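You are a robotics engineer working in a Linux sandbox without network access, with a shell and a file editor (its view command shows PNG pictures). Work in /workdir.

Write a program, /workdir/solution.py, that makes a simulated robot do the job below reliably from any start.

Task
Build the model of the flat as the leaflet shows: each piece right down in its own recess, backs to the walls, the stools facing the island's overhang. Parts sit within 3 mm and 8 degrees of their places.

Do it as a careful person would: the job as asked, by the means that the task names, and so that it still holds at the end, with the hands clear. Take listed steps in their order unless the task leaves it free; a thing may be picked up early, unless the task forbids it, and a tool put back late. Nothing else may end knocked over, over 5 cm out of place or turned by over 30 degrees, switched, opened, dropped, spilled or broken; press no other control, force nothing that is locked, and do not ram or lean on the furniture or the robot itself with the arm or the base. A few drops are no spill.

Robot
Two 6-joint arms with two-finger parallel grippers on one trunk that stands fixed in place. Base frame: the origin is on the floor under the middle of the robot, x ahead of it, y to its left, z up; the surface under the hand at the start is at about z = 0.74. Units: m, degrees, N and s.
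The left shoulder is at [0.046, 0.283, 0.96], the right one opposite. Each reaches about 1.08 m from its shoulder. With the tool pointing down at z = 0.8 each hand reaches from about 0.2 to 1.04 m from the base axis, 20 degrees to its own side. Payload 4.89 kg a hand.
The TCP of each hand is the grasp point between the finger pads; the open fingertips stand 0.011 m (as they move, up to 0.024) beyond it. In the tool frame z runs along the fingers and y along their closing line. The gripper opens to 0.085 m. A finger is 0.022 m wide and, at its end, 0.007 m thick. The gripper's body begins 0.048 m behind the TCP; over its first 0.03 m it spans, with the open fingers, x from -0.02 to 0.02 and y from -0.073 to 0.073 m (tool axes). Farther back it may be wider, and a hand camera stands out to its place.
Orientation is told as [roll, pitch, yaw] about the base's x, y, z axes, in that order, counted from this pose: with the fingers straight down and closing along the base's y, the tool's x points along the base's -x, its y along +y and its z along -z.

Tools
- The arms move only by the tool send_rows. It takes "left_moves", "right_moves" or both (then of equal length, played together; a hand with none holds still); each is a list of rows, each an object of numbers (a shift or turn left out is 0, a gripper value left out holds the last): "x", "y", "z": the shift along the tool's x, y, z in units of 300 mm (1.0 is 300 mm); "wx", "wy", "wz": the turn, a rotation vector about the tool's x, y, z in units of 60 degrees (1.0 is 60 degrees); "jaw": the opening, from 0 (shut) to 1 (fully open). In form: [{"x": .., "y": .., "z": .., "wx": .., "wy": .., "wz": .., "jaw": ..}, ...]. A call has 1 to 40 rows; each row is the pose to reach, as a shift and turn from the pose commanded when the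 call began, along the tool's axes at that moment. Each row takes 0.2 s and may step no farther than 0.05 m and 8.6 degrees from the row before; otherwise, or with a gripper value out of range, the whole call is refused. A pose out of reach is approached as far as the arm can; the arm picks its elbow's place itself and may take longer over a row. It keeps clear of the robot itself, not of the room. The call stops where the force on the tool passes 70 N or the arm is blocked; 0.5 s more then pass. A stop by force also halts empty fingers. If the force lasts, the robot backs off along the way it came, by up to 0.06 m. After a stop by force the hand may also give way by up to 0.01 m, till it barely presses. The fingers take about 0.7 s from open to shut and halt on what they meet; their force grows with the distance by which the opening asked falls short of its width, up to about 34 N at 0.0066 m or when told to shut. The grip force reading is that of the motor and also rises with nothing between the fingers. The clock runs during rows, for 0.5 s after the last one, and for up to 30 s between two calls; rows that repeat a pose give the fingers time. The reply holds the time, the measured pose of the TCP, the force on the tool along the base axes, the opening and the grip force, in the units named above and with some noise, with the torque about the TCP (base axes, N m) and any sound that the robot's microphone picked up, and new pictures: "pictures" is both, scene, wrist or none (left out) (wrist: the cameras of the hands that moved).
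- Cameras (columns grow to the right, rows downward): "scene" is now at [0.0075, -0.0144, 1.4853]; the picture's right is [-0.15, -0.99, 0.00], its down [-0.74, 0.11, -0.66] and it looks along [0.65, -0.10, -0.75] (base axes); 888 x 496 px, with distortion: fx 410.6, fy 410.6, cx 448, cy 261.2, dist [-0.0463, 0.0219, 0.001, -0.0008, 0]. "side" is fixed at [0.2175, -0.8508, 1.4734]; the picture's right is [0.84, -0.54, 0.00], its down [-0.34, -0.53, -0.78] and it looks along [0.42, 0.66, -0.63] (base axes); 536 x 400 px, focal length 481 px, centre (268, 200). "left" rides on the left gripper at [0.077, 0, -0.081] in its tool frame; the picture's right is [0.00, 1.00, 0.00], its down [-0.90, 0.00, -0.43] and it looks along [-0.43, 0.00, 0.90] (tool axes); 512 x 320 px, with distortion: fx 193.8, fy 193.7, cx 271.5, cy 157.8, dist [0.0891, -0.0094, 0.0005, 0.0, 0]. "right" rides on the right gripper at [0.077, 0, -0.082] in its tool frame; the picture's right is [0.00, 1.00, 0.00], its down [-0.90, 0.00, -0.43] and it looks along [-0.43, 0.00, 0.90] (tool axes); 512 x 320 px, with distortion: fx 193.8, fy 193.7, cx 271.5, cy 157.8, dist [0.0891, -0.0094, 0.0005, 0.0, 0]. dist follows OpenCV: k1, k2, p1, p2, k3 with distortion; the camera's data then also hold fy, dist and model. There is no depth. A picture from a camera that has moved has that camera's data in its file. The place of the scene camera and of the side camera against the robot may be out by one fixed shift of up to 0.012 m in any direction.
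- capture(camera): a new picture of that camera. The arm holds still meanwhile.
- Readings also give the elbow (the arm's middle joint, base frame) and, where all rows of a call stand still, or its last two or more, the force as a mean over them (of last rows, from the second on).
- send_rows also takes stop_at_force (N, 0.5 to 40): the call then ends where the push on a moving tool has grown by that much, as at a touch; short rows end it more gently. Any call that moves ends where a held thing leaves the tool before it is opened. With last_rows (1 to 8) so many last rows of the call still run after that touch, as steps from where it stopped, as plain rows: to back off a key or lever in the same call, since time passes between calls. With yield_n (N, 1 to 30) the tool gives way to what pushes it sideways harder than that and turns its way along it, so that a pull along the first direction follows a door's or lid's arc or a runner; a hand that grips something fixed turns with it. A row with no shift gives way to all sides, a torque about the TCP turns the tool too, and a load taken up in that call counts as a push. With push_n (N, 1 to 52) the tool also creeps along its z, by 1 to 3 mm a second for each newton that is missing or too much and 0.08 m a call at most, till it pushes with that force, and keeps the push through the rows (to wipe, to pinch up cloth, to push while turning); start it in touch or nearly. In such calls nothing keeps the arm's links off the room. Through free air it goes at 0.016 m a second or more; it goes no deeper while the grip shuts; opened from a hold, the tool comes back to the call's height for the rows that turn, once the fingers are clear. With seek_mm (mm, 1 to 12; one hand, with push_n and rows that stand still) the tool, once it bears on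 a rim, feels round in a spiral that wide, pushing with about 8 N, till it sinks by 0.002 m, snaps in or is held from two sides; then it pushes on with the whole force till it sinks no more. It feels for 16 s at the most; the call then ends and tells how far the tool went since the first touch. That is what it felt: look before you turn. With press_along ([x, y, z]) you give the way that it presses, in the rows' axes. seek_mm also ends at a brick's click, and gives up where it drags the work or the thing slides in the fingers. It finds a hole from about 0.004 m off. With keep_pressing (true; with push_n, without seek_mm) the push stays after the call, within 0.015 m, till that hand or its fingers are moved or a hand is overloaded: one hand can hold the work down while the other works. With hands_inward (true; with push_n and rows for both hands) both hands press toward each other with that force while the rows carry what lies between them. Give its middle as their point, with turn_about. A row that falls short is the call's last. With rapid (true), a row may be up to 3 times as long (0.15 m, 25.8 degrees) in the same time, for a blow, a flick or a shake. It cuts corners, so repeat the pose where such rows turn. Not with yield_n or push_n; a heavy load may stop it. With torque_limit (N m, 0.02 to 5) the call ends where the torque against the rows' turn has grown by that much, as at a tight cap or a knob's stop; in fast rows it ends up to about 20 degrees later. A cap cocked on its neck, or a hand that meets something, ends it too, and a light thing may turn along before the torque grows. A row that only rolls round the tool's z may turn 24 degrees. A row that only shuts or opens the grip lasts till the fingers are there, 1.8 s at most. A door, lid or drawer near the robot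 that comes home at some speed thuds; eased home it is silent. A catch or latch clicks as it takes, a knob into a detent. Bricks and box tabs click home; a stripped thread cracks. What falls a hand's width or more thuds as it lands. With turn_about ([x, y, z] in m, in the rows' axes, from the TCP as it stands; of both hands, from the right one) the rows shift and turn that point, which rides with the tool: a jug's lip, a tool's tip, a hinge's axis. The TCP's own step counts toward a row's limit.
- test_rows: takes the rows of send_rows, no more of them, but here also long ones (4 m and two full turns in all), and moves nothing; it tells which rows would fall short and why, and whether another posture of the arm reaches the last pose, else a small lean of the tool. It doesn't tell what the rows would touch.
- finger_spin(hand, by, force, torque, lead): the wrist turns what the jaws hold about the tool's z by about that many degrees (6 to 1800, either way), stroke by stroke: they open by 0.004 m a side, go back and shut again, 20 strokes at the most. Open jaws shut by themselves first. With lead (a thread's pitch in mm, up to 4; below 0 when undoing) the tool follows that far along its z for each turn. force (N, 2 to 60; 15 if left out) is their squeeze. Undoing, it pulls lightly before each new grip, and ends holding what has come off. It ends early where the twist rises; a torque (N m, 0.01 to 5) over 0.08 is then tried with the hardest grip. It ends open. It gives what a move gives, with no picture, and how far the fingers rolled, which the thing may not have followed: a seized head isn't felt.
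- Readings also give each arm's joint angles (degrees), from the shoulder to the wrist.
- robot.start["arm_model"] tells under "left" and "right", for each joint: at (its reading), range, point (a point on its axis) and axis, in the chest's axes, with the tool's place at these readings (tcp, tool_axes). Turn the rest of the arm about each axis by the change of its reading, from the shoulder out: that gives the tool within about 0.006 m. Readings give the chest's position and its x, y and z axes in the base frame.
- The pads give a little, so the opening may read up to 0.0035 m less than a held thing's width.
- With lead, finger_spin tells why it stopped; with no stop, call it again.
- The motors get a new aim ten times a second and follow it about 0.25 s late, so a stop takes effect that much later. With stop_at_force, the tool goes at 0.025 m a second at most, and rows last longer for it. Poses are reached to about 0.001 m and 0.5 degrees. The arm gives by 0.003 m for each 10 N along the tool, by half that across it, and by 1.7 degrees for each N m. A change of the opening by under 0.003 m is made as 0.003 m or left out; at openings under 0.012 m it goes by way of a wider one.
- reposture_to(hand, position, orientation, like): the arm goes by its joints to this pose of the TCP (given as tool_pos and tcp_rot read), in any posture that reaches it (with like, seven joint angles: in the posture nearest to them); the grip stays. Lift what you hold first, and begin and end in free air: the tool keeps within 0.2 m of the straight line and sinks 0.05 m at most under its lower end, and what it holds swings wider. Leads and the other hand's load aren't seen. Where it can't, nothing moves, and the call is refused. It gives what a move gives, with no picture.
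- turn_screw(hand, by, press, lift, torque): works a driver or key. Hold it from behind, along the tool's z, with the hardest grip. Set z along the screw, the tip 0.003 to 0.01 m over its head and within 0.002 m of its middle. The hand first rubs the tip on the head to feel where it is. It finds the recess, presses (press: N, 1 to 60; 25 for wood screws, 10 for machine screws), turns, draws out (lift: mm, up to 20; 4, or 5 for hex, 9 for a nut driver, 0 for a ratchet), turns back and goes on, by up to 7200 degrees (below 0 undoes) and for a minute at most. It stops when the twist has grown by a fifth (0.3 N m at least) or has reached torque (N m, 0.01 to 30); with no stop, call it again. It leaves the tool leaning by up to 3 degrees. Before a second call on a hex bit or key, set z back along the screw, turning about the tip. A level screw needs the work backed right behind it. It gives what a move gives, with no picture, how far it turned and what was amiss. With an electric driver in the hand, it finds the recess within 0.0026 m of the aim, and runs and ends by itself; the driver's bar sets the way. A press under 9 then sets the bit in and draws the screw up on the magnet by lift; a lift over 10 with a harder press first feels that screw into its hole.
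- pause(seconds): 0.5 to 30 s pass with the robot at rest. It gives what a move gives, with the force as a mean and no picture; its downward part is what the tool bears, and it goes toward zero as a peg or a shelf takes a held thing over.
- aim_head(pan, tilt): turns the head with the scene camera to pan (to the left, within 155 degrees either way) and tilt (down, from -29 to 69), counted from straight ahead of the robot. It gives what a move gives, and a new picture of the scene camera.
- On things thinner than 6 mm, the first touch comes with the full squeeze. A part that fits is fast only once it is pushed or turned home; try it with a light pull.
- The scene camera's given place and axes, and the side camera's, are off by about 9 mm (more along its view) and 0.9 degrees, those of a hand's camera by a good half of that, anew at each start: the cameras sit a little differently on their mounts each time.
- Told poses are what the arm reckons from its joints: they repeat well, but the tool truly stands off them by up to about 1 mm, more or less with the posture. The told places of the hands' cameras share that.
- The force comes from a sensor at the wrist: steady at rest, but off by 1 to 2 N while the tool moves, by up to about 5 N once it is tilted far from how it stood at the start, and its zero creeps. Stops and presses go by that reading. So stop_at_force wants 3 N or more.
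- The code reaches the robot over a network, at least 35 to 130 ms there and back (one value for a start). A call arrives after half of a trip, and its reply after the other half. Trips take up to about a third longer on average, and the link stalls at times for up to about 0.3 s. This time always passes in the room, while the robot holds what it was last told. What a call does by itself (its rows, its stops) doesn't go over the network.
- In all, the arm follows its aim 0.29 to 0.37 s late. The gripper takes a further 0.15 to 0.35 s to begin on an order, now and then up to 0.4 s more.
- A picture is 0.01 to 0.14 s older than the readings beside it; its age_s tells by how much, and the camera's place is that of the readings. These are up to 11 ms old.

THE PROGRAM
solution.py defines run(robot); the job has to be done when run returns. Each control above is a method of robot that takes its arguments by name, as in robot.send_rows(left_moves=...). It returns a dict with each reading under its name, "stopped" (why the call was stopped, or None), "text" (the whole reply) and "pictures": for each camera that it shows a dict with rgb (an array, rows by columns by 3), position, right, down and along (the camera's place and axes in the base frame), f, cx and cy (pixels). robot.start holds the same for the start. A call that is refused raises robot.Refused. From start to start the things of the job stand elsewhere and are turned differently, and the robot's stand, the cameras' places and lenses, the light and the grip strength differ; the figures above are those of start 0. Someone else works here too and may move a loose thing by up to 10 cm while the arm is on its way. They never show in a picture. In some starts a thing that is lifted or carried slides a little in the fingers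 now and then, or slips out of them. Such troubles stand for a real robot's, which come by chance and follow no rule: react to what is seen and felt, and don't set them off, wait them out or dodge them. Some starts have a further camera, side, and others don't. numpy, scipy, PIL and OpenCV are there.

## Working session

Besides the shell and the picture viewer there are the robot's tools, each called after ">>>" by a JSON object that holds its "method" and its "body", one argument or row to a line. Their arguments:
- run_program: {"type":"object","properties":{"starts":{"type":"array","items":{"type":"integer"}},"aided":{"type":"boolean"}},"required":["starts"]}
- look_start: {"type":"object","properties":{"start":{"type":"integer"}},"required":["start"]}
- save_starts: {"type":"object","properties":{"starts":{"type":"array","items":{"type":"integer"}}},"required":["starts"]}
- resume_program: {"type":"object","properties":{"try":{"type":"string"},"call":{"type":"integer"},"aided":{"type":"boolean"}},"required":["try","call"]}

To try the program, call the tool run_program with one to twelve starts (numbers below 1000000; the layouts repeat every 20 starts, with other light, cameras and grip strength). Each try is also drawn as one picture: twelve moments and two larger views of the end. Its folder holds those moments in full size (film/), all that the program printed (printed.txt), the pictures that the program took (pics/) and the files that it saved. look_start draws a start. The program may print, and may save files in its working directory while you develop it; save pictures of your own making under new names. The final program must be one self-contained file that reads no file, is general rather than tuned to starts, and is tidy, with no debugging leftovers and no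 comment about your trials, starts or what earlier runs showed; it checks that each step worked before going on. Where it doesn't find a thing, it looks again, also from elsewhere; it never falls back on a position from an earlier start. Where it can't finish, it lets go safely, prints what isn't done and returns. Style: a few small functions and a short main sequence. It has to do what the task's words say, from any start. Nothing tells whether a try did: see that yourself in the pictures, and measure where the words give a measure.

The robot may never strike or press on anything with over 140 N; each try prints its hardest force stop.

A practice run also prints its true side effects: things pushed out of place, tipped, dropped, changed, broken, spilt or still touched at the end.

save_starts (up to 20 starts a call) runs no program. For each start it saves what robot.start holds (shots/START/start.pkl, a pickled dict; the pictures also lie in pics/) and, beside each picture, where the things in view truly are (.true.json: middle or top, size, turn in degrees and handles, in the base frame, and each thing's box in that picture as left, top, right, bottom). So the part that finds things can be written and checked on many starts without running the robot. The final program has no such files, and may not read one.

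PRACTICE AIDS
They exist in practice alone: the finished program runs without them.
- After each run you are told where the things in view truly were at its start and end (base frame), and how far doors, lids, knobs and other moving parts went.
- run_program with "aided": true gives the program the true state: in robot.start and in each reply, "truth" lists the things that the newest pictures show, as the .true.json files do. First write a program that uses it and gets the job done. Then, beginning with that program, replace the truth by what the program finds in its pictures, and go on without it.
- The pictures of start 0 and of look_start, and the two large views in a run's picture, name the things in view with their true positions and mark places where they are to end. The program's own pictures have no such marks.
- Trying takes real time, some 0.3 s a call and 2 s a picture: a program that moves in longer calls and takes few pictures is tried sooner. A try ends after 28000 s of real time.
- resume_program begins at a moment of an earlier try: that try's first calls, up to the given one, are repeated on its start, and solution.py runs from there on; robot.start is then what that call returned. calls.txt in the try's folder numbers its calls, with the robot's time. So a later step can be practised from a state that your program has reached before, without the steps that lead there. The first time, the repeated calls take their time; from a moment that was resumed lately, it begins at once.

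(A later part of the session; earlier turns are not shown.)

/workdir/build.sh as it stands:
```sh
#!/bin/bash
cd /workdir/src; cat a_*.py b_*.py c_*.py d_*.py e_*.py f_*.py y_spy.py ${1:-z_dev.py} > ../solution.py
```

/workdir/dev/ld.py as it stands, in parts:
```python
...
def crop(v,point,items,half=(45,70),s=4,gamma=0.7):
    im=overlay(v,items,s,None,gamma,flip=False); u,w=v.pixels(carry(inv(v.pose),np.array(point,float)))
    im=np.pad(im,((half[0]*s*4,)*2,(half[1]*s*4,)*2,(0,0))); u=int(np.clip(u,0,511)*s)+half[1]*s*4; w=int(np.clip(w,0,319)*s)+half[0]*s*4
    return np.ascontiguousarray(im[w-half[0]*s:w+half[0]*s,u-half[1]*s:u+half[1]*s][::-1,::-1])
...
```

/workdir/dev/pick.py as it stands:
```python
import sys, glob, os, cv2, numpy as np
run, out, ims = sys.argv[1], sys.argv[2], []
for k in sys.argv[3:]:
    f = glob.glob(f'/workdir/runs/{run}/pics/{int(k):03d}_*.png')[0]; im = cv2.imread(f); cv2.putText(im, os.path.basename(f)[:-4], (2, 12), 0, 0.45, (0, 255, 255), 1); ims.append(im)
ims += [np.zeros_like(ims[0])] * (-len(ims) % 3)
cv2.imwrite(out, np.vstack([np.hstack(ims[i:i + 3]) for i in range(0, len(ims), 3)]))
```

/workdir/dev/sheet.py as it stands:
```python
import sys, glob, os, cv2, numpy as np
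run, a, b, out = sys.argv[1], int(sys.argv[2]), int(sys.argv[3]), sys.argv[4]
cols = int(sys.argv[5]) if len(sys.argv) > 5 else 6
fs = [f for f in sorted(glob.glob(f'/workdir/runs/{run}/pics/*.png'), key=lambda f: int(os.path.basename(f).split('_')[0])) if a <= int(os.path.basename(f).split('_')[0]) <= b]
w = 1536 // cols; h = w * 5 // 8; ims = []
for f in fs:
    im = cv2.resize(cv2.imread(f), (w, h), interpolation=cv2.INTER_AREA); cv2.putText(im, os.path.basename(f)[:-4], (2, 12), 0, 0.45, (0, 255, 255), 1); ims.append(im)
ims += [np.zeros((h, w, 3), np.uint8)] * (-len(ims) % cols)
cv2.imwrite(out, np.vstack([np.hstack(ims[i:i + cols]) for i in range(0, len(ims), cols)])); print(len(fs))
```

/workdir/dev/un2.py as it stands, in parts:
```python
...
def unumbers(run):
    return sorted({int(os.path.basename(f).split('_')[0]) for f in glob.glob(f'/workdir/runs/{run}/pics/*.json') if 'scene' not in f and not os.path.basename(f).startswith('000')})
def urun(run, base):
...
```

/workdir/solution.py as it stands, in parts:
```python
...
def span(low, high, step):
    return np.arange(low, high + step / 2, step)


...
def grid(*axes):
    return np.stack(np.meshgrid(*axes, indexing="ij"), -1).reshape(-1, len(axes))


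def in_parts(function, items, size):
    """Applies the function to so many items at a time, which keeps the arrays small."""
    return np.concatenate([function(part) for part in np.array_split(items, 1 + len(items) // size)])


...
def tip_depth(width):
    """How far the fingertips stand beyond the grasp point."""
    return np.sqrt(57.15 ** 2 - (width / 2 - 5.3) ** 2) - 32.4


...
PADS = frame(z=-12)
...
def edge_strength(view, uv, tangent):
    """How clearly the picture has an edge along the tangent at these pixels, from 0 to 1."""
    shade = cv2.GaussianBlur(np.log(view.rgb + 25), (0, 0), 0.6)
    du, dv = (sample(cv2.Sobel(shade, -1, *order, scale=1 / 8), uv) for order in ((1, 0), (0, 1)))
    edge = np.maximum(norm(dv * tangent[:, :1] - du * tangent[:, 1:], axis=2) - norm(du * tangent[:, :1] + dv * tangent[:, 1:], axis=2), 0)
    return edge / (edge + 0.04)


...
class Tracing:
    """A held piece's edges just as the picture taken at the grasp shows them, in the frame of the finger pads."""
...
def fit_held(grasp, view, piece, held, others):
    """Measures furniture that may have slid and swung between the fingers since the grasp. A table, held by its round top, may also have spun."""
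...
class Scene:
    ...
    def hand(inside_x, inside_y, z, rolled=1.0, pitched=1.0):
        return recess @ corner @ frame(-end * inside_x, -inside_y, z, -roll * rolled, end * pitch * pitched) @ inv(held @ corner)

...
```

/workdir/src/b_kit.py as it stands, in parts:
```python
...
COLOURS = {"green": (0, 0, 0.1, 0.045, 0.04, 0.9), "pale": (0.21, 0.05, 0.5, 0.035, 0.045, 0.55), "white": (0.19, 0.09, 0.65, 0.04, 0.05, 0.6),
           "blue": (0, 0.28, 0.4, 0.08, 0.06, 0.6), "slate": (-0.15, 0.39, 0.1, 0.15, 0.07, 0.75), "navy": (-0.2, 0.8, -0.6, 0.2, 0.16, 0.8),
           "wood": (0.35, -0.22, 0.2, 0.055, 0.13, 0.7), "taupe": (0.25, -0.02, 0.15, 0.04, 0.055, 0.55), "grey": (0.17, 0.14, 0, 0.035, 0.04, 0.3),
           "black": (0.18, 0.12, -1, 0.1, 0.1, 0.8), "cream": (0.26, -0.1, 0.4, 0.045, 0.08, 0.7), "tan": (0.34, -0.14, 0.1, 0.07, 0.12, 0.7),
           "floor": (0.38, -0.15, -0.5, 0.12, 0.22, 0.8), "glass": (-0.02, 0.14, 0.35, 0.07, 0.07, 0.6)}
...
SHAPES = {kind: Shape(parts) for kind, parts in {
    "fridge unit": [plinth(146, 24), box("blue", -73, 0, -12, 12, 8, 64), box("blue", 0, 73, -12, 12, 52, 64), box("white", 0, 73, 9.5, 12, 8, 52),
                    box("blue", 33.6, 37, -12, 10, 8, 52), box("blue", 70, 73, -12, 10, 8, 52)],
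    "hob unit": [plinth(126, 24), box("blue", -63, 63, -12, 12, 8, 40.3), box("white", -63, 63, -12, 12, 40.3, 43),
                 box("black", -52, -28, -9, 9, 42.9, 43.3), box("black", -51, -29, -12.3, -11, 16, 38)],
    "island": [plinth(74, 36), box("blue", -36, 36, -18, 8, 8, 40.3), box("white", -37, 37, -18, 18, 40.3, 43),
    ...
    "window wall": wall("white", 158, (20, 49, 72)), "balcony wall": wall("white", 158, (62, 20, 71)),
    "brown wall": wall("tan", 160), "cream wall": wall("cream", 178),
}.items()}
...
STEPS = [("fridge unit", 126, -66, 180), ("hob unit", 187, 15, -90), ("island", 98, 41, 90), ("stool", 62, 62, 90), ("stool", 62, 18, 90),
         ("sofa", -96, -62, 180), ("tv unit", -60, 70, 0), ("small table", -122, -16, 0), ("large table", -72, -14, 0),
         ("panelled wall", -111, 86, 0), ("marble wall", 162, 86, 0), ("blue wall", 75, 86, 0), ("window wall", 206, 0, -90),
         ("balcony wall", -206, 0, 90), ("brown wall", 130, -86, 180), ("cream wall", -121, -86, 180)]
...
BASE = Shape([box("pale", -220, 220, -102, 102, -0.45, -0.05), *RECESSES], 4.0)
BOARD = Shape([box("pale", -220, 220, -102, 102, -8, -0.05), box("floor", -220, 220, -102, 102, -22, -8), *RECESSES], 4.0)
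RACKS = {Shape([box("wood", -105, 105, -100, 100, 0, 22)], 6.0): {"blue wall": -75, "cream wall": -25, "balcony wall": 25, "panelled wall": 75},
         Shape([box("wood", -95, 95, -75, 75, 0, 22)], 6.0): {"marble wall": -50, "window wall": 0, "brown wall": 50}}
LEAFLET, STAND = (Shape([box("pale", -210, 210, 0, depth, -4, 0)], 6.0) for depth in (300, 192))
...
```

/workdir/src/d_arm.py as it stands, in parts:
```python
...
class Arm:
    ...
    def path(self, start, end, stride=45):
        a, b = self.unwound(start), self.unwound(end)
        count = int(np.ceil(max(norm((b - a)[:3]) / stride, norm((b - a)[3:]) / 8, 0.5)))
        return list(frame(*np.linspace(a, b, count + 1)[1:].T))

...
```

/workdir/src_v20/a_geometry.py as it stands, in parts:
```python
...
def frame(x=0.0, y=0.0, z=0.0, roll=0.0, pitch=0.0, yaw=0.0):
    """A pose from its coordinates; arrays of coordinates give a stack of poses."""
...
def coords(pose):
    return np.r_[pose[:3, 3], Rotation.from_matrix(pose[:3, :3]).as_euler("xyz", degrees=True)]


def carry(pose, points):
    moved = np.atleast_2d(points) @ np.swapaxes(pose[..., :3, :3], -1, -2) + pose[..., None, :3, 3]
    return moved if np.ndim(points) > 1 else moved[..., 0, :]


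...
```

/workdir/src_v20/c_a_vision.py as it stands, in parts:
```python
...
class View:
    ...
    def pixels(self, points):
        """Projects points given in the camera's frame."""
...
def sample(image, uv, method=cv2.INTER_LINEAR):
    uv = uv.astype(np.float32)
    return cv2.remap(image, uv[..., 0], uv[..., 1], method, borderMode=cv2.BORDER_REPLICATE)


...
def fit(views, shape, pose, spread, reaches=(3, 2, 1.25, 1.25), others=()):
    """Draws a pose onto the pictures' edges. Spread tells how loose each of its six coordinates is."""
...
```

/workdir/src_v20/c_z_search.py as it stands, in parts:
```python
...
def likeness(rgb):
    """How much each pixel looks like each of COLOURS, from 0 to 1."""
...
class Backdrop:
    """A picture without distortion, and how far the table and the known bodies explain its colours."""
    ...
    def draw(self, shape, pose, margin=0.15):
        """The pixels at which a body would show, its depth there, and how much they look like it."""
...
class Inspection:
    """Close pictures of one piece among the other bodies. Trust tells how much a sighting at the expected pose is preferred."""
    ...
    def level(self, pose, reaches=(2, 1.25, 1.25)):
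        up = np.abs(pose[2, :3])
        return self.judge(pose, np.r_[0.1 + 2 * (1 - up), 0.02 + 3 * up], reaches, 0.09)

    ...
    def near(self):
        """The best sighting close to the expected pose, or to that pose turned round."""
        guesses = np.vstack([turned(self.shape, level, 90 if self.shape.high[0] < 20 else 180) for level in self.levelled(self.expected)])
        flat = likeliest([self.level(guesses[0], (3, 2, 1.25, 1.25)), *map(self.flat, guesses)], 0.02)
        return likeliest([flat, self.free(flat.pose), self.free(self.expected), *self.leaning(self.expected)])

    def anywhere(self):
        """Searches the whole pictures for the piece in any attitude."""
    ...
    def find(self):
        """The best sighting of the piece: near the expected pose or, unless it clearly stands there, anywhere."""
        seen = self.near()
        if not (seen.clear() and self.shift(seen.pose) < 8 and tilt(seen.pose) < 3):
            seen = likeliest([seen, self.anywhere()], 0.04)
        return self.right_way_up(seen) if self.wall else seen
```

```bash
cd /workdir; dev/go <<'EOF'
from un2 import *
np.set_printoptions(suppress=True, precision=2, linewidth=200)
view,M=urun('030_start136', None)
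base,leaf=M['base'],M['leaflet']
seats=[(SHAPES[k], base@frame(x,y,-8,0,0,yaw)) for k,x,y,yaw in STEPS[:14]]
r0,r1=RACKS
fixed=seats+[(LEAFLET,leaf),(STAND,leaf@frame(roll=-60)),(BOARD,base)]
vs=[view(763),view(765)]
rack=frame(539,-465,740,0,0,-89)
rack,a=fit(vs,r1,rack,[4,4,.02,.003,.003,2],others=fixed); print(coords(rack),a)
others=fixed+[(r1,rack)]
vs=[view(777),view(779)]
sh=SHAPES['brown wall']
exp=rack@frame(0,50,12+10)
ins=Inspection(vs,sh,others,exp)
def show(n,s): print(n,coords(inv(rack)@s.pose),f'm{s.match:.2f} a{s.agree:.2f} g{s.gain/(s.area+1):.2f} area {s.area}')
show('near',ins.near()); show('any',ins.anywhere()); show('find',ins.find())
best=max((ins.level(rack@frame(0,y,26,90,0,0),(5,3,2,1.25)) for y in range(30,80,5)),key=lambda s:s.agree); show('true',best)
for b,v in zip(ins.backdrops,vs):
    px,_,like=b.draw(sh,best.pose)
    uv=v.pixels(b.rays); rgb=sample(v.rgb,uv)
    red,green,blue=np.moveaxis(np.log(cv2.GaussianBlur(rgb,(0,0),.6)+8),2,0); tone=np.dstack([red-green,blue-green,(red+green+blue)/3])
    table=(tone[...,0]<-.04)&(tone[...,1]<.02)&(tone[...,0]+tone[...,1]<-.18)
    print(np.median(tone[px],0)-np.median(tone[table],0), dict(zip(COLOURS,np.float32(b.likeness[px]).mean(0).round(2).tolist())))
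    px,_,like=Backdrop(v,[(sh,best.pose)]).draw(r1,rack); print(' rack',np.median(tone[px],0)-np.median(tone[table],0), like.mean())
cv2.imwrite('view/t.png',np.hstack([crop(v,carry(best.pose,sh.middle),[(sh,best.pose,others,(255,0,255))],(70,90)) for v in vs])[...,::-1])
EOF
```

```text
[ 539.21 -464.3   740.     -0.      0.    -89.4 ] 0.5739554929401237
near [-25.03  53.08  20.06  25.36  23.07  12.76] m0.75 a0.33 g-0.04 area 5077
any [325.61 251.58   4.   -90.     0.    88.86] m0.47 a0.43 g0.41 area 869
find [325.58 278.47   4.    90.    -0.   -90.34] m0.48 a0.44 g0.41 area 709
true [ 6.16 45.49 25.99 90.   -0.    1.29] m0.79 a0.72 g0.02 area 8808
[ 0.35 -0.01  0.42] {'green': 0.009999999776482582, 'pale': 0.09000000357627869, 'white': 0.07000000029802322, 'blue': 0.019999999552965164, 'slate': 0.019999999552965164, 'navy': 0.009999999776482582, 'wood': 0.7300000190734863, 'taupe': 0.3199999928474426, 'grey': 0.019999999552965164, 'black': 0.009999999776482582, 'cream': 0.5199999809265137, 'tan': 0.7400000095367432, 'floor': 0.09000000357627869, 'glass': 0.029999999329447746}
 rack [ 0.41 -0.16  0.44] 0.72585976
[ 0.32 -0.03  0.32] {'green': 0.009999999776482582, 'pale': 0.15000000596046448, 'white': 0.10000000149011612, 'blue': 0.019999999552965164, 'slate': 0.009999999776482582, 'navy': 0.009999999776482582, 'wood': 0.8399999737739563, 'taupe': 0.6299999952316284, 'grey': 0.019999999552965164, 'black': 0.019999999552965164, 'cream': 0.7900000214576721, 'tan': 0.8999999761581421, 'floor': 0.14000000059604645, 'glass': 0.03999999910593033}
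 rack [ 0.37 -0.17  0.31] 0.8652604
```

```bash
cd /workdir; python dev/sheet.py 030_start136 870 905 view/s136c.png 5; python - <<'EOF'
import re
for run in ('030_start137','030_start139'):
    L=[l.split() for l in open(f'/workdir/runs/{run}/calls.txt')]
    import glob,os
    ks=sorted({int(os.path.basename(f).split('_')[0]) for f in glob.glob(f'/workdir/runs/{run}/pics/*.json')})[1:]
    caps=[l for l in L if l[3] in('capture','aim_head')]
    print(run,len(ks),len(caps)); print(' '.join(f'{k}:{float(c[1]):.0f}' for k,c in list(zip(ks,caps))[::8]))
EOF
```

```text
15
030_start137 343 343
5:6 28:48 48:75 69:124 103:180 134:235 165:288 195:339 225:393 255:450 284:501 312:552 343:610 374:678 404:741 447:844 470:892 487:930 504:963 520:999 541:1058 558:1092 574:1126 597:1181 621:1243 638:1278 654:1312 678:1369 695:1408 711:1442 727:1475 758:1562 775:1604 791:1637 808:1671 864:1824 893:1889 922:1954 950:2019 979:2086 996:2124 1013:2157 1030:2196
030_start139 247 247
6:7 29:48 49:77 72:130 106:185 143:251 169:302 194:366 256:516 285:568 313:621 342:673 371:726 401:784 429:835 457:888 484:943 512:1002 540:1068 563:1115 580:1154 596:1186 613:1222 672:1388 700:1456 736:1549 764:1612 792:1671 808:1709 825:1744 841:1779
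```

View /workdir/runs/030_start139/film.png

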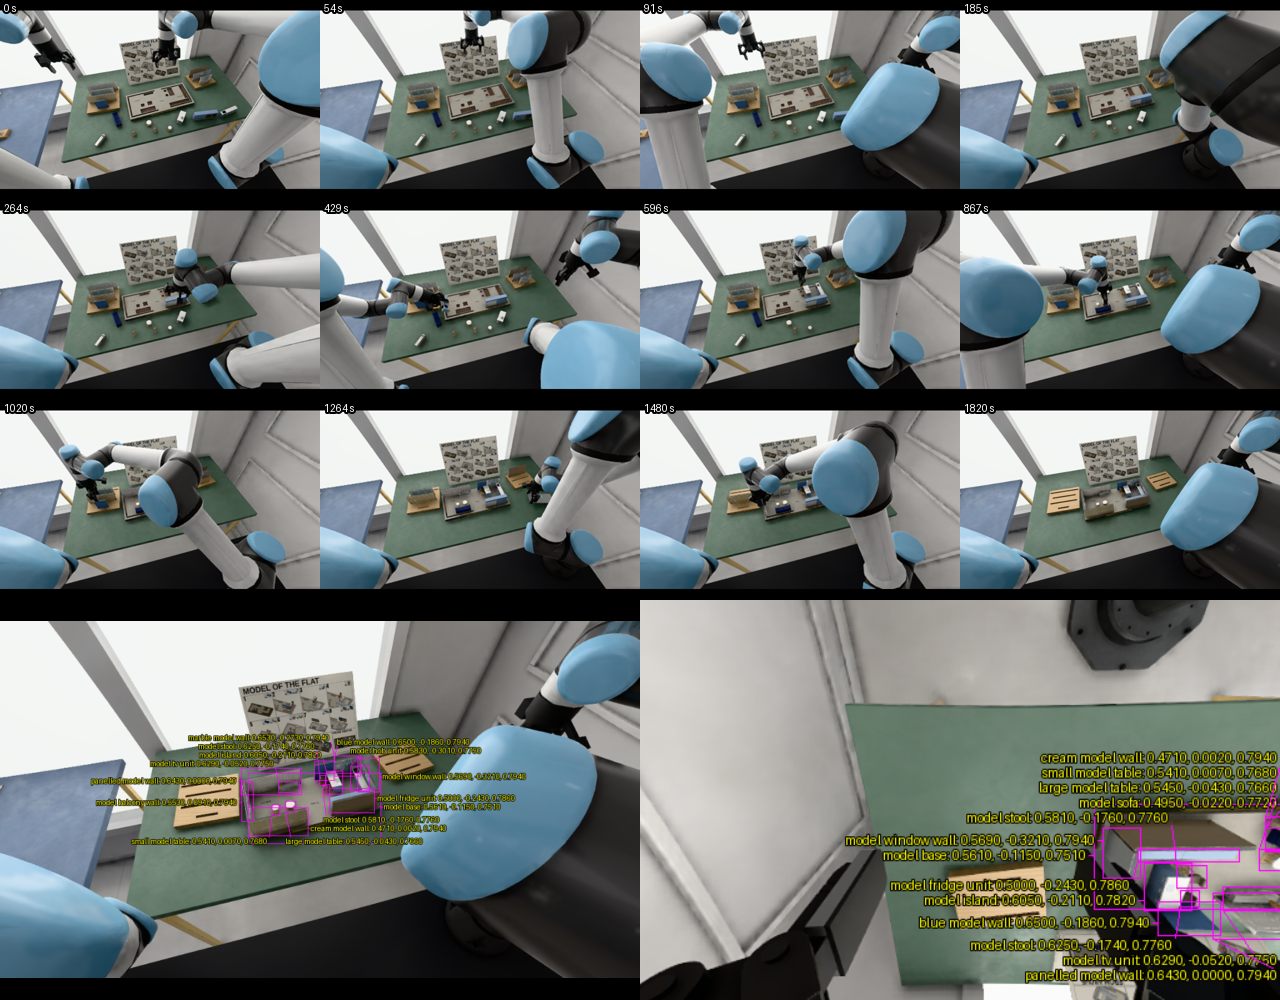

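```bash
cd /workdir; python dev/sheet.py 030_start139 104 290 view/s139a.png 6; awk '$2>180 && $2<520' runs/030_start139/calls.txt | awk '{printf "%s:%s:%s ", $1,$2,substr($4,1,1)}'
```

```text
43
84:185.1:s 85:185.2:c 86:189.6:s 87:189.7:c 88:197.8:s 89:199.9:s 90:200.1:c 91:202.1:s 92:204.4:s 93:205.7:s 94:205.8:c 95:207.2:s 96:213.7:s 97:213.8:c 98:215.2:s 99:218.1:s 100:218.2:c 101:220.8:s 102:222.3:s 103:224.2:s 104:224.4:c 105:225.8:s 106:227.7:s 107:230.1:s 108:235.7:s 109:238.4:s 110:240.3:s 111:241.6:s 112:243.1:s 113:244.2:s 114:246.7:s 115:246.8:c 116:251.1:s 117:251.2:c 118:259.9:s 119:260.0:c 120:264.4:s 121:264.5:c 122:269.1:s 123:269.2:c 124:273.6:s 125:273.7:c 126:278.6:s 127:280.5:s 128:280.6:c 129:282.6:s 130:284.9:s 131:286.4:s 132:286.5:c 133:287.9:s 134:291.3:s 135:292.6:s 136:294.0:s 137:297.0:s 138:297.1:c 139:301.5:s 140:301.6:c 141:309.1:s 142:309.3:c 143:313.6:s 144:313.7:c 145:322.9:s 146:322.9:c 147:327.3:s 148:327.4:c 149:332.2:s 150:332.4:c 151:336.7:s 152:336.9:c 153:346.9:s 154:350.6:s 155:353.8:s 156:356.1:s 157:357.4:s 158:358.7:s 159:361.2:s 160:361.3:c 161:365.7:s 162:365.8:c 163:383.1:s 164:384.0:s 165:387.9:s 166:390.8:s 167:392.3:s 168:393.6:s 169:401.2:s 170:404.1:s 171:406.0:s 172:410.1:s 173:411.0:s 174:415.2:s 175:417.9:s 176:419.4:s 177:420.6:s 178:421.9:s 179:423.4:s 180:428.9:s 181:430.2:s 182:432.7:s 183:439.8:s 184:440.7:s 185:443.5:s 186:444.8:s 187:446.1:s 188:447.4:s 189:452.3:s 190:458.3:s 191:458.4:c 192:462.7:s 193:462.8:c 194:469.5:s 195:472.0:s 196:473.9:s 197:474.0:c 198:475.9:s 199:478.2:s 200:479.7:s 201:479.8:c 202:481.2:s 203:490.2:s 204:491.3:s 205:491.4:c 206:492.8:s 207:496.1:s 208:496.2:c 209:499.9:s 210:503.4:s 211:505.2:s 212:506.6:s 213:507.9:s 214:509.1:s 215:511.9:s 216:512.0:c 217:516.3:s 218:516.4:c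 
```

View /workdir/view/s136c.png

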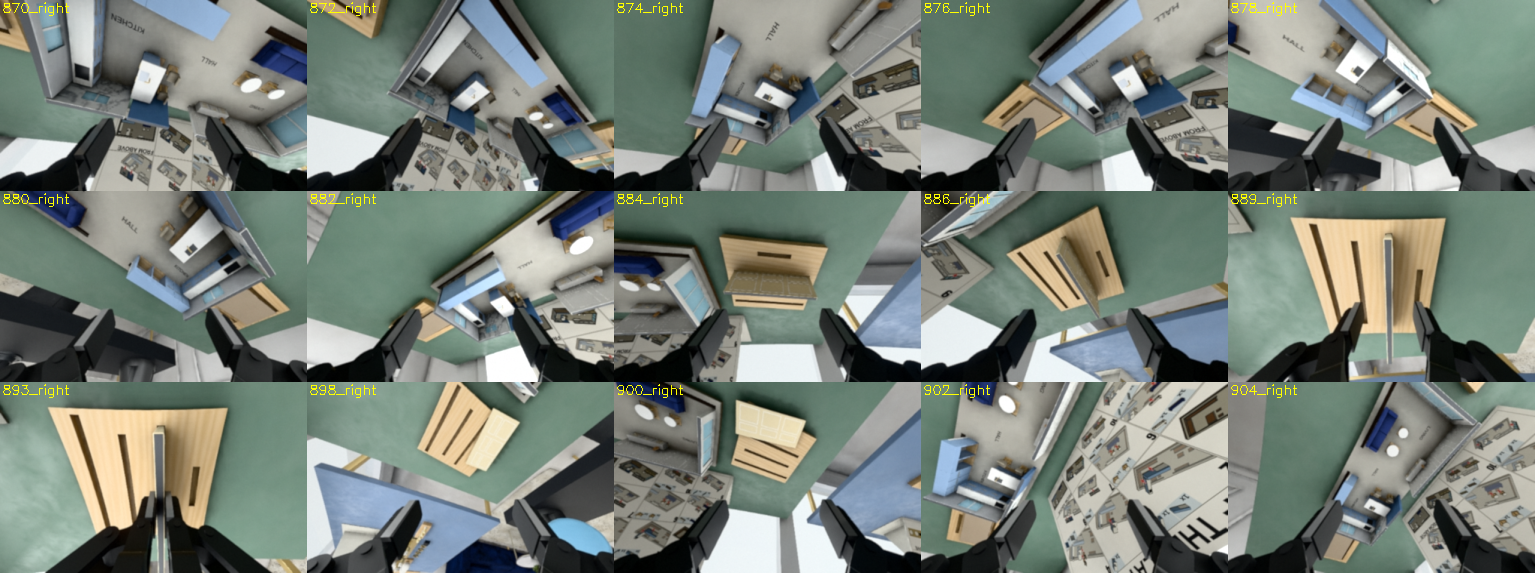

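View /workdir/view/s139a.png

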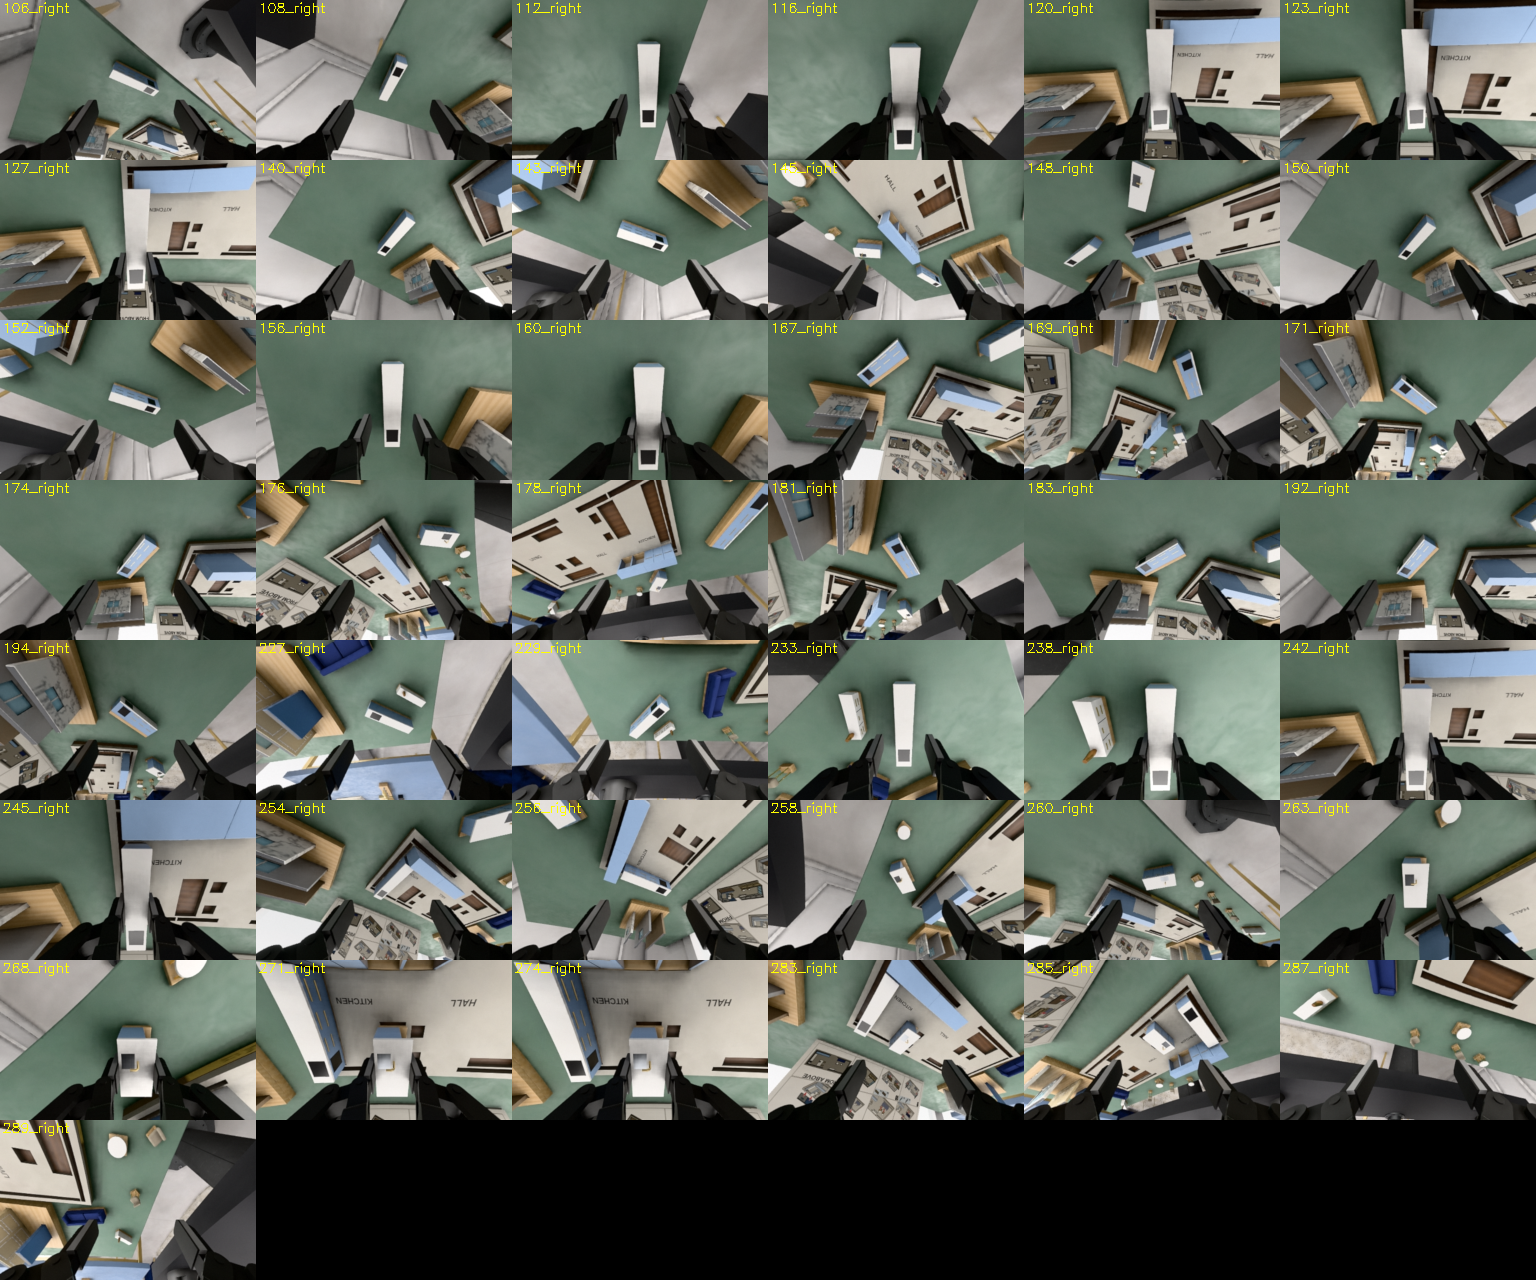

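```bash
cd /workdir; python dev/sheet.py 030_start137 445 870 view/s137all.png 12 >/dev/null; python dev/pick.py 030_start139 view/t.png 116 120 123 127 238 242; dev/go <<'EOF'
from un2 import *
np.set_printoptions(suppress=True, precision=1, linewidth=200)
view,M=urun('030_start139', frame(560,-145,762,0,0,-87))
base=M['base']
ks=[k for k in unumbers('030_start139') if 90<k<260]
for k in ks:
    v=view(k,24 if k in(116,120,123,127,160,238,242,245) else 85)
    r=[fit([v],BASE,frame(0,y)@base,[4,4,.02,.003,.003,1],(5,3,2,1.25)) for y in range(-5,45,5)]
    p,a=max(r,key=lambda t:t[1])
    if a>0.25: print(k,coords(p)[[0,1,5]],round(a,2))
EOF
```

```text
left [-7.2 -1.6 -1.6  0.1 -0.3 -0.4] [ 559.9 -144.9  762.3    0.     0.   -86.5] 0.9654868197019124
right [-0.5  1.   6.7  0.4  0.4 -0. ] [ 559.6 -143.7  761.5   -0.     0.   -86.7] 0.9295726378164731
91 [ 559.2 -143.6  -86.6] 0.64
101 [ 559.6 -143.6  -86.7] 0.91
103 [ 559.1 -144.1  -86.7] 0.79
106 [ 551.  -144.7  -86.7] 0.65
108 [ 560.  -146.5  -86.7] 0.59
120 [ 560.8 -132.   -87. ] 0.59
123 [ 560.7 -121.8  -87.5] 0.48
127 [ 560.9 -113.2  -87.7] 0.56
140 [ 561.6 -113.4  -87.9] 0.81
143 [ 559.8 -113.7  -87.6] 0.56
145 [ 560.7 -114.1  -87.6] 0.7
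148 [ 561.1 -113.6  -87.8] 0.79
150 [ 561.6 -113.2  -87.8] 0.81
152 [ 559.8 -113.8  -87.6] 0.54
167 [ 560.8 -113.6  -87.7] 0.84
169 [ 560.4 -113.6  -87.8] 0.66
171 [ 560.8 -113.1  -87.9] 0.69
174 [ 561.1 -113.4  -87.8] 0.74
176 [ 561.  -113.2  -87.8] 0.9
178 [ 560.4 -113.6  -87.8] 0.8
181 [ 560.6 -113.2  -87.7] 0.6
183 [ 561.1 -113.6  -87.8] 0.64
192 [ 560.9 -113.7  -87.8] 0.71
194 [ 560.5 -113.5  -87.8] 0.73
229 [ 561.2 -114.   -87.6] 0.95
242 [ 561.1 -113.2  -87.7] 0.56
245 [ 561.4 -113.2  -87.6] 0.48
254 [ 560.  -113.4  -87.8] 0.76
256 [ 561.5 -113.4  -87.9] 0.6
258 [ 561.5 -113.6  -87.8] 0.63
```

View /workdir/view/t.png

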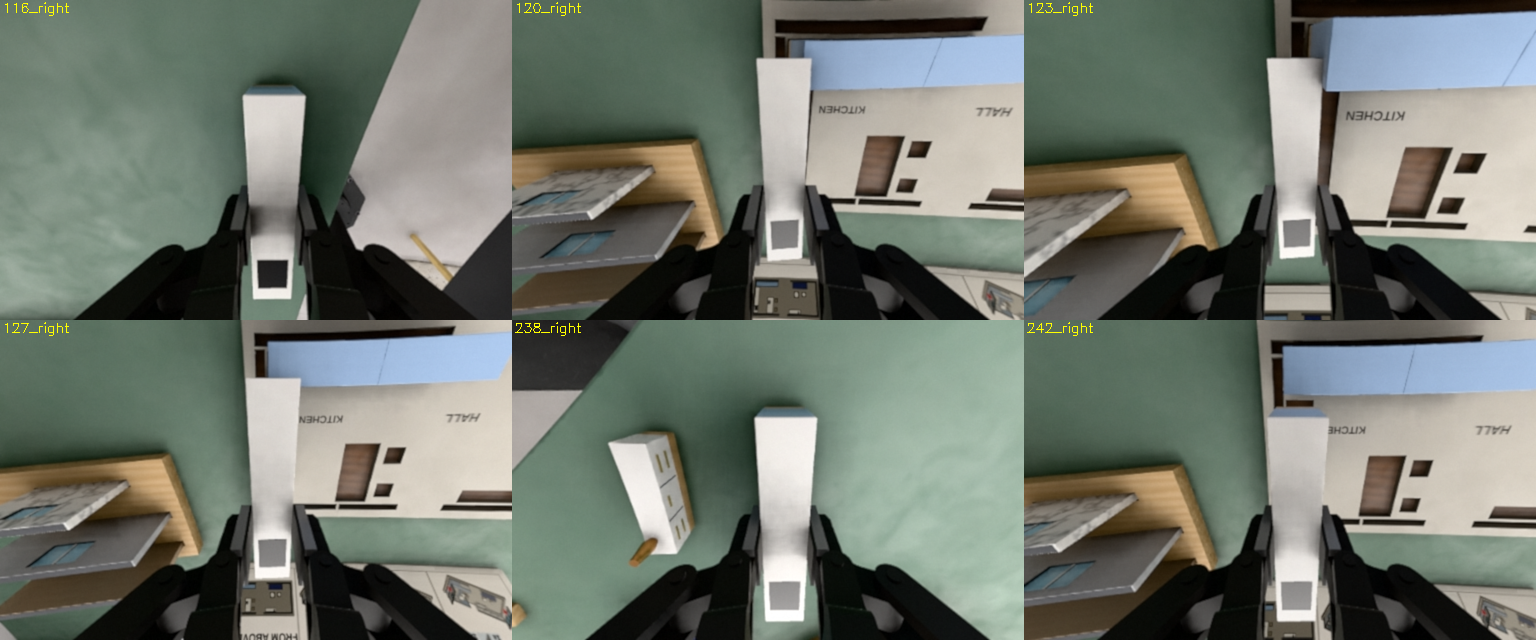

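```bash
cd /workdir; grep -n "note(" solution.py | head -2; ./build.sh; dev/go <<'EOF'
from un2 import *
np.set_printoptions(suppress=True, precision=1, linewidth=200)
solution.note=print
view,M=urun('030_start139', None)
class P: kind='hob unit'; shape=SHAPES['hob unit']
g=view(116,24)
r=[]
for yaw in (0,180):
  for x in (-25,0,25):
    held=inv(frame(z=20,yaw=yaw)@frame(x,0,tip_depth(24)))
    p,a=fit([g],P.shape,g.hand@held,[1,1,1,.05,.05,.5],(3,2,1.5,1.25)); r.append((a,inv(g.hand)@p))
a,held=max(r,key=lambda t:t[0]); print(a,coords(held))
ims=[crop(g,carry(g.hand@held,P.shape.middle),[(P.shape,g.hand@held,[],(255,0,255))],(150,60),2)]
for k in (120,123,127):
    v=view(k,24); h,ag=fit_held(g,v,P,held,[]); print(k,coords(h@inv(held)),ag)
    ims.append(crop(v,carry(v.hand@held,P.shape.middle),[(P.shape,v.hand@h,[],(255,0,255))],(150,60),2))
    tr=Tracing(g,P.shape,held)
    def score(uv): return edge_strength(v,uv,tr.tangent)@tr.weight/(tr.weight.sum()+1)
    mv=grid(span(-20,20,1),[0],span(-24,3,1),[0],span(-40,40,1),[0])
    uv=lambda m: score(v.pixels(carry(inv(v.pose)@v.hand@PADS@frame(*m.T),tr.at)))
    s=in_parts(uv,mv,3000); m=mv[s.argmax()]; p,ag=fit([v],tr,v.hand@PADS@frame(*m),[1,.3,1,.05,1,.3],(1.5,1.25)); print('   wide',m,s.max(),coords(inv(v.hand@PADS)@p),ag)
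    ims.append(crop(v,carry(v.hand@held,P.shape.middle),[(P.shape,p@inv(PADS)@held,[],(0,255,255))],(150,60),2))
cv2.imwrite('view/t.png',np.hstack(ims)[...,::-1])
EOF
grep -h " held \[" runs/02[0-8]*/notes.txt runs/01[6-9]*/notes.txt | wc -l
```

```text
0.8739246830717001 [ -0.1   0.7 -45.7   0.   -0.  179.9]
   unmoved 0.1 0.49 [  0.    0.1 -14.5  -0.   -0.1   0.1]
120 [ -0.    0.1 -14.5  -0.   -0.1   0.1] 0.49094625563085387
   wide [-13.   0. -16.   0.   1.   0.] 0.8158252244175361 [-13.2   0.1 -15.5   0.    1.3   0.2] 0.8390514584931629
   unmoved 0.17 0.5 [ -2.1   0.  -16.7   0.    2.3   0.6]
123 [ -1.6   0.  -16.7   0.    2.3   0.6] 0.4953786609282803
   wide [-13.   0. -16.   0.   2.   0.] 0.8128284068172348 [-13.3  -0.2 -16.8   0.    1.3   0.7] 0.8855513437416953
   unmoved 0.16 0.52 [ -0.   -0.  -17.1   0.   -0.    0.2]
127 [ -0.   -0.  -17.1   0.   -0.    0.2] 0.5181985201680532
   wide [-13.   0. -17.   0.   1.   0.] 0.8050708373078145 [-13.3  -0.1 -17.3   0.    0.7   0.2] 0.8596667292088751
1716
```

View /workdir/view/t.png

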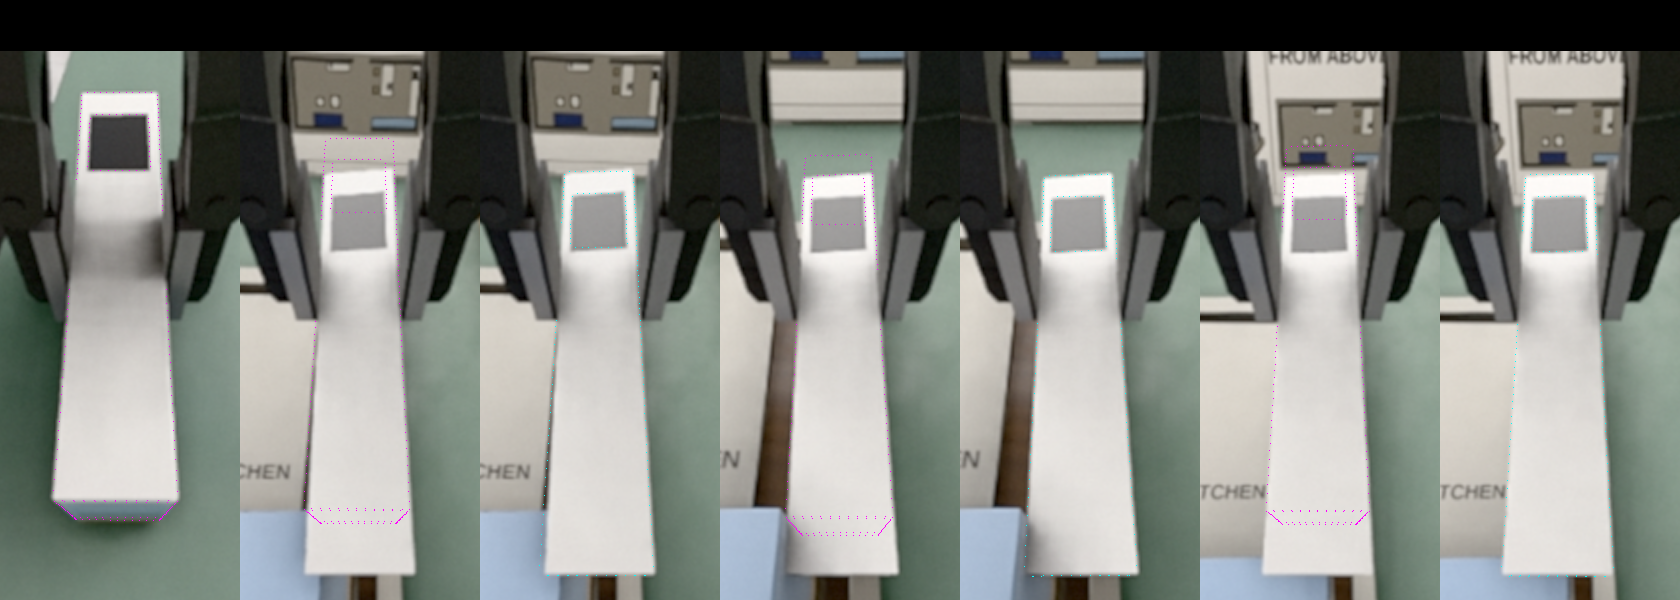

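```bash
cd /workdir; python - <<'EOF'
import glob,re,numpy as np,collections
np.set_printoptions(suppress=True, precision=2, linewidth=200)
R=collections.defaultdict(list)
for f in sorted(glob.glob('runs/0[12]*/notes.txt')):
    if int(f[5:8])<16: continue
    kind=None
    for l in open(f):
        m=re.search(r' grip (.*?) (left|right)',l)
        if m: kind=m[1]
        m=re.search(r'^ *[\d.]+ held \[(.*?)\] ([\d.-]+)',l)
        if m: R[kind].append([*map(float,m[1].split()),float(m[2])])
for k,v in R.items():
    v=np.array(v); big=v[(np.abs(v[:,2])>2.5)|(np.abs(v[:,4])>3)]
    print(k,len(v),'agree pct',np.percentile(v[:,6],[0,2,5,10,50]),'slides z',np.sort(np.unique(big[:,2].round()))[:12],'pitch',np.unique(np.abs(big[:,4]).round())[-5:])
EOF
python dev/sheet.py 030_start137 560 660 view/s137a.png 8; python dev/sheet.py 030_start137 660 870 view/s137b.png 8
```

```text
fridge unit 104 agree pct [0.74 0.74 0.77 0.8  0.9 ] slides z [-4. -3.] pitch [2. 3.]
sofa 101 agree pct [0.65 0.72 0.76 0.79 0.92] slides z [-4.] pitch [0.]
tv unit 98 agree pct [0.69 0.71 0.77 0.8  0.89] slides z [-5.  2.] pitch [1. 9.]
small table 99 agree pct [0.51 0.61 0.66 0.68 0.76] slides z [-9. -8.] pitch [0.]
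panelled wall 131 agree pct [0.5  0.76 0.79 0.84 1.42] slides z [-14. -13.  -8.  -5.  -4.   0.   2.   3.] pitch [ 3.  4.  5.  6. 12.]
marble wall 112 agree pct [0.99 1.   1.06 1.12 1.4 ] slides z [-9. -8. -6.] pitch [0. 1.]
blue wall 107 agree pct [0.52 0.68 0.78 0.87 1.  ] slides z [-6. -4. -3. -2.  3.] pitch [ 0. 11. 12.]
window wall 123 agree pct [0.74 0.81 0.86 0.9  1.1 ] slides z [-4. -1.  0.] pitch [3. 4. 5.]
balcony wall 131 agree pct [0.45 0.83 0.96 1.   1.25] slides z [-16. -14. -13. -12.  -5.  -2.  -1.   4.] pitch [ 3.  4.  5.  7. 10.]
brown wall 96 agree pct [0.76 0.78 0.82 0.86 1.06] slides z [1.] pitch [4.]
cream wall 111 agree pct [1.03 1.06 1.09 1.15 1.4 ] slides z [1.] pitch [4.]
hob unit 99 agree pct [0.76 0.78 0.84 0.86 0.92] slides z [-6. -4. -3.] pitch [0.]
island 101 agree pct [0.28 0.76 0.8  0.82 0.88] slides z [-10.  -8.] pitch [1. 4.]
stool 203 agree pct [0.34 0.39 0.49 0.56 0.68] slides z [-5.  0.] pitch [2. 3. 6.]
large table 100 agree pct [0.65 0.67 0.7  0.74 0.84] slides z [] pitch []
43
71
```

View /workdir/runs/030_start137/film.png

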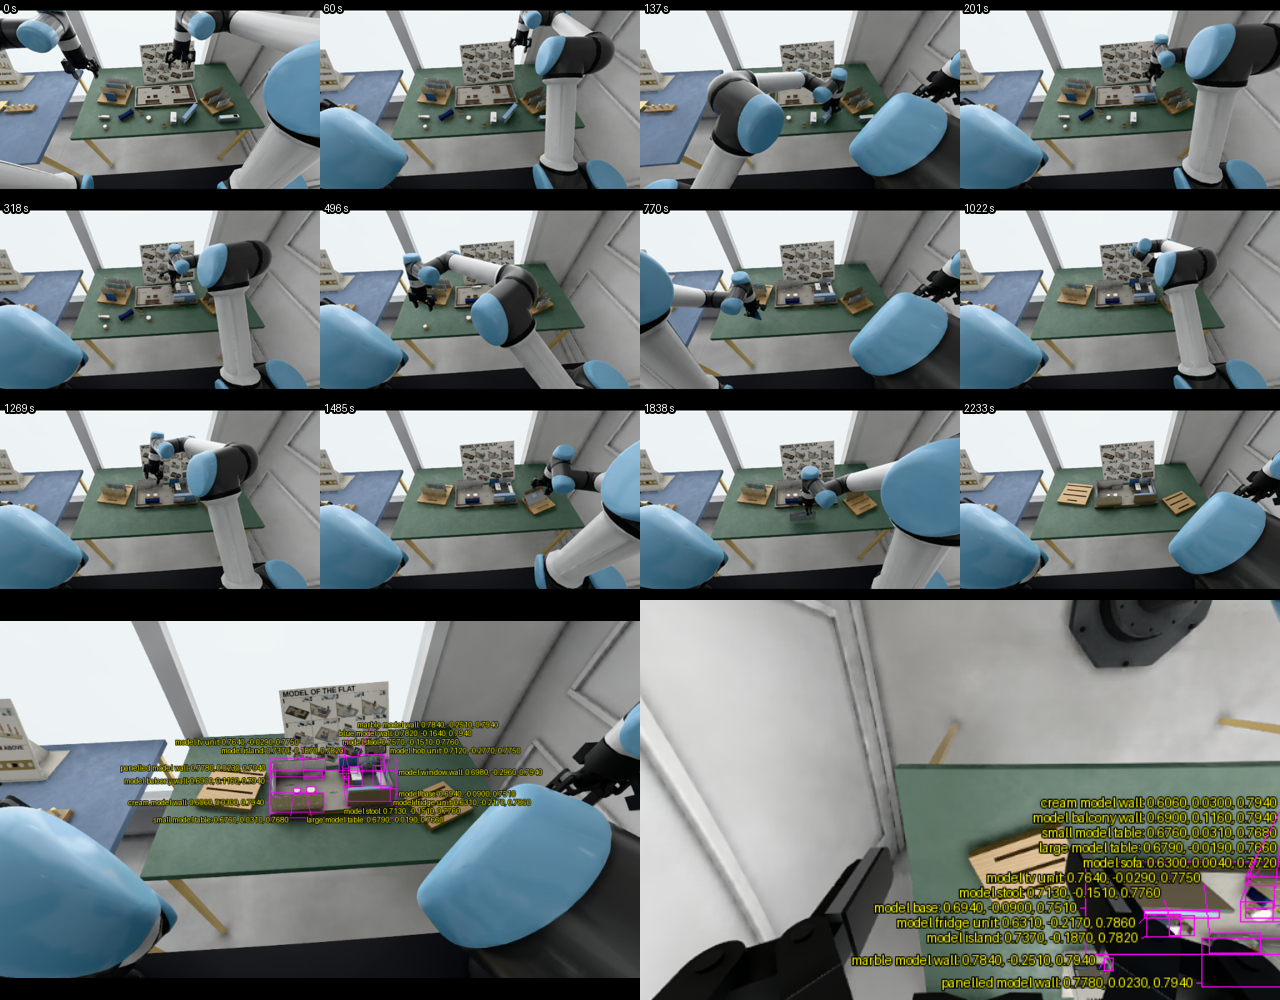

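```bash
cd /workdir; python - <<'EOF'
import glob,os
run='030_start137'
L=[l.split() for l in open(f'/workdir/runs/{run}/calls.txt')]
ks=sorted({int(os.path.basename(f).split('_')[0]) for f in glob.glob(f'/workdir/runs/{run}/pics/*.json')})[1:]
caps=[l for l in L if l[3] in('capture','aim_head')]
prev=None
for k,c in zip(ks,caps):
    if prev and k>440 and k-prev[0]>5 and k<900: print(prev[0],'->',k,'calls',prev[1],c[0],'t',c[1])
    prev=(k,c[0])
EOF
```

```text
438 -> 445 calls 392 399 t 840.2
524 -> 531 calls 475 481 t 1032.7
587 -> 595 calls 535 543 t 1176.7
601 -> 611 calls 549 558 t 1217.9
667 -> 676 calls 612 621 t 1364.9
732 -> 740 calls 675 683 t 1511.7
746 -> 756 calls 689 699 t 1558.0
816 -> 830 calls 757 771 t 1728.3
832 -> 862 calls 773 802 t 1819.9
879 -> 886 calls 818 825 t 1870.5
```

```bash
cd /workdir; python dev/pick.py 030_start137 view/t.png 436 438 445 522 524 531 585 587 595 599 601 611 665 667 676; python -c "
import cv2; im=cv2.imread('view/t.png'); cv2.imwrite('view/t.png',cv2.resize(im,None,fx=.8,fy=.8,interpolation=cv2.INTER_AREA))"
```

```text
Traceback (most recent call last):
  File "/workdir/dev/pick.py", line 4, in <module>
    f = glob.glob(f'/workdir/runs/{run}/pics/{int(k):03d}_*.png')[0]; im = cv2.imread(f); cv2.putText(im, os.path.basename(f)[:-4], (2, 12), 0, 0.45, (0, 255, 255), 1); ims.append(im)
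        ~~~~~~~~~~~~~~~~~~~~~~~~~~~~~~~~~~~~~~~~~~~~~~~~~~~~~~~~~^^^
IndexError: list index out of range
```

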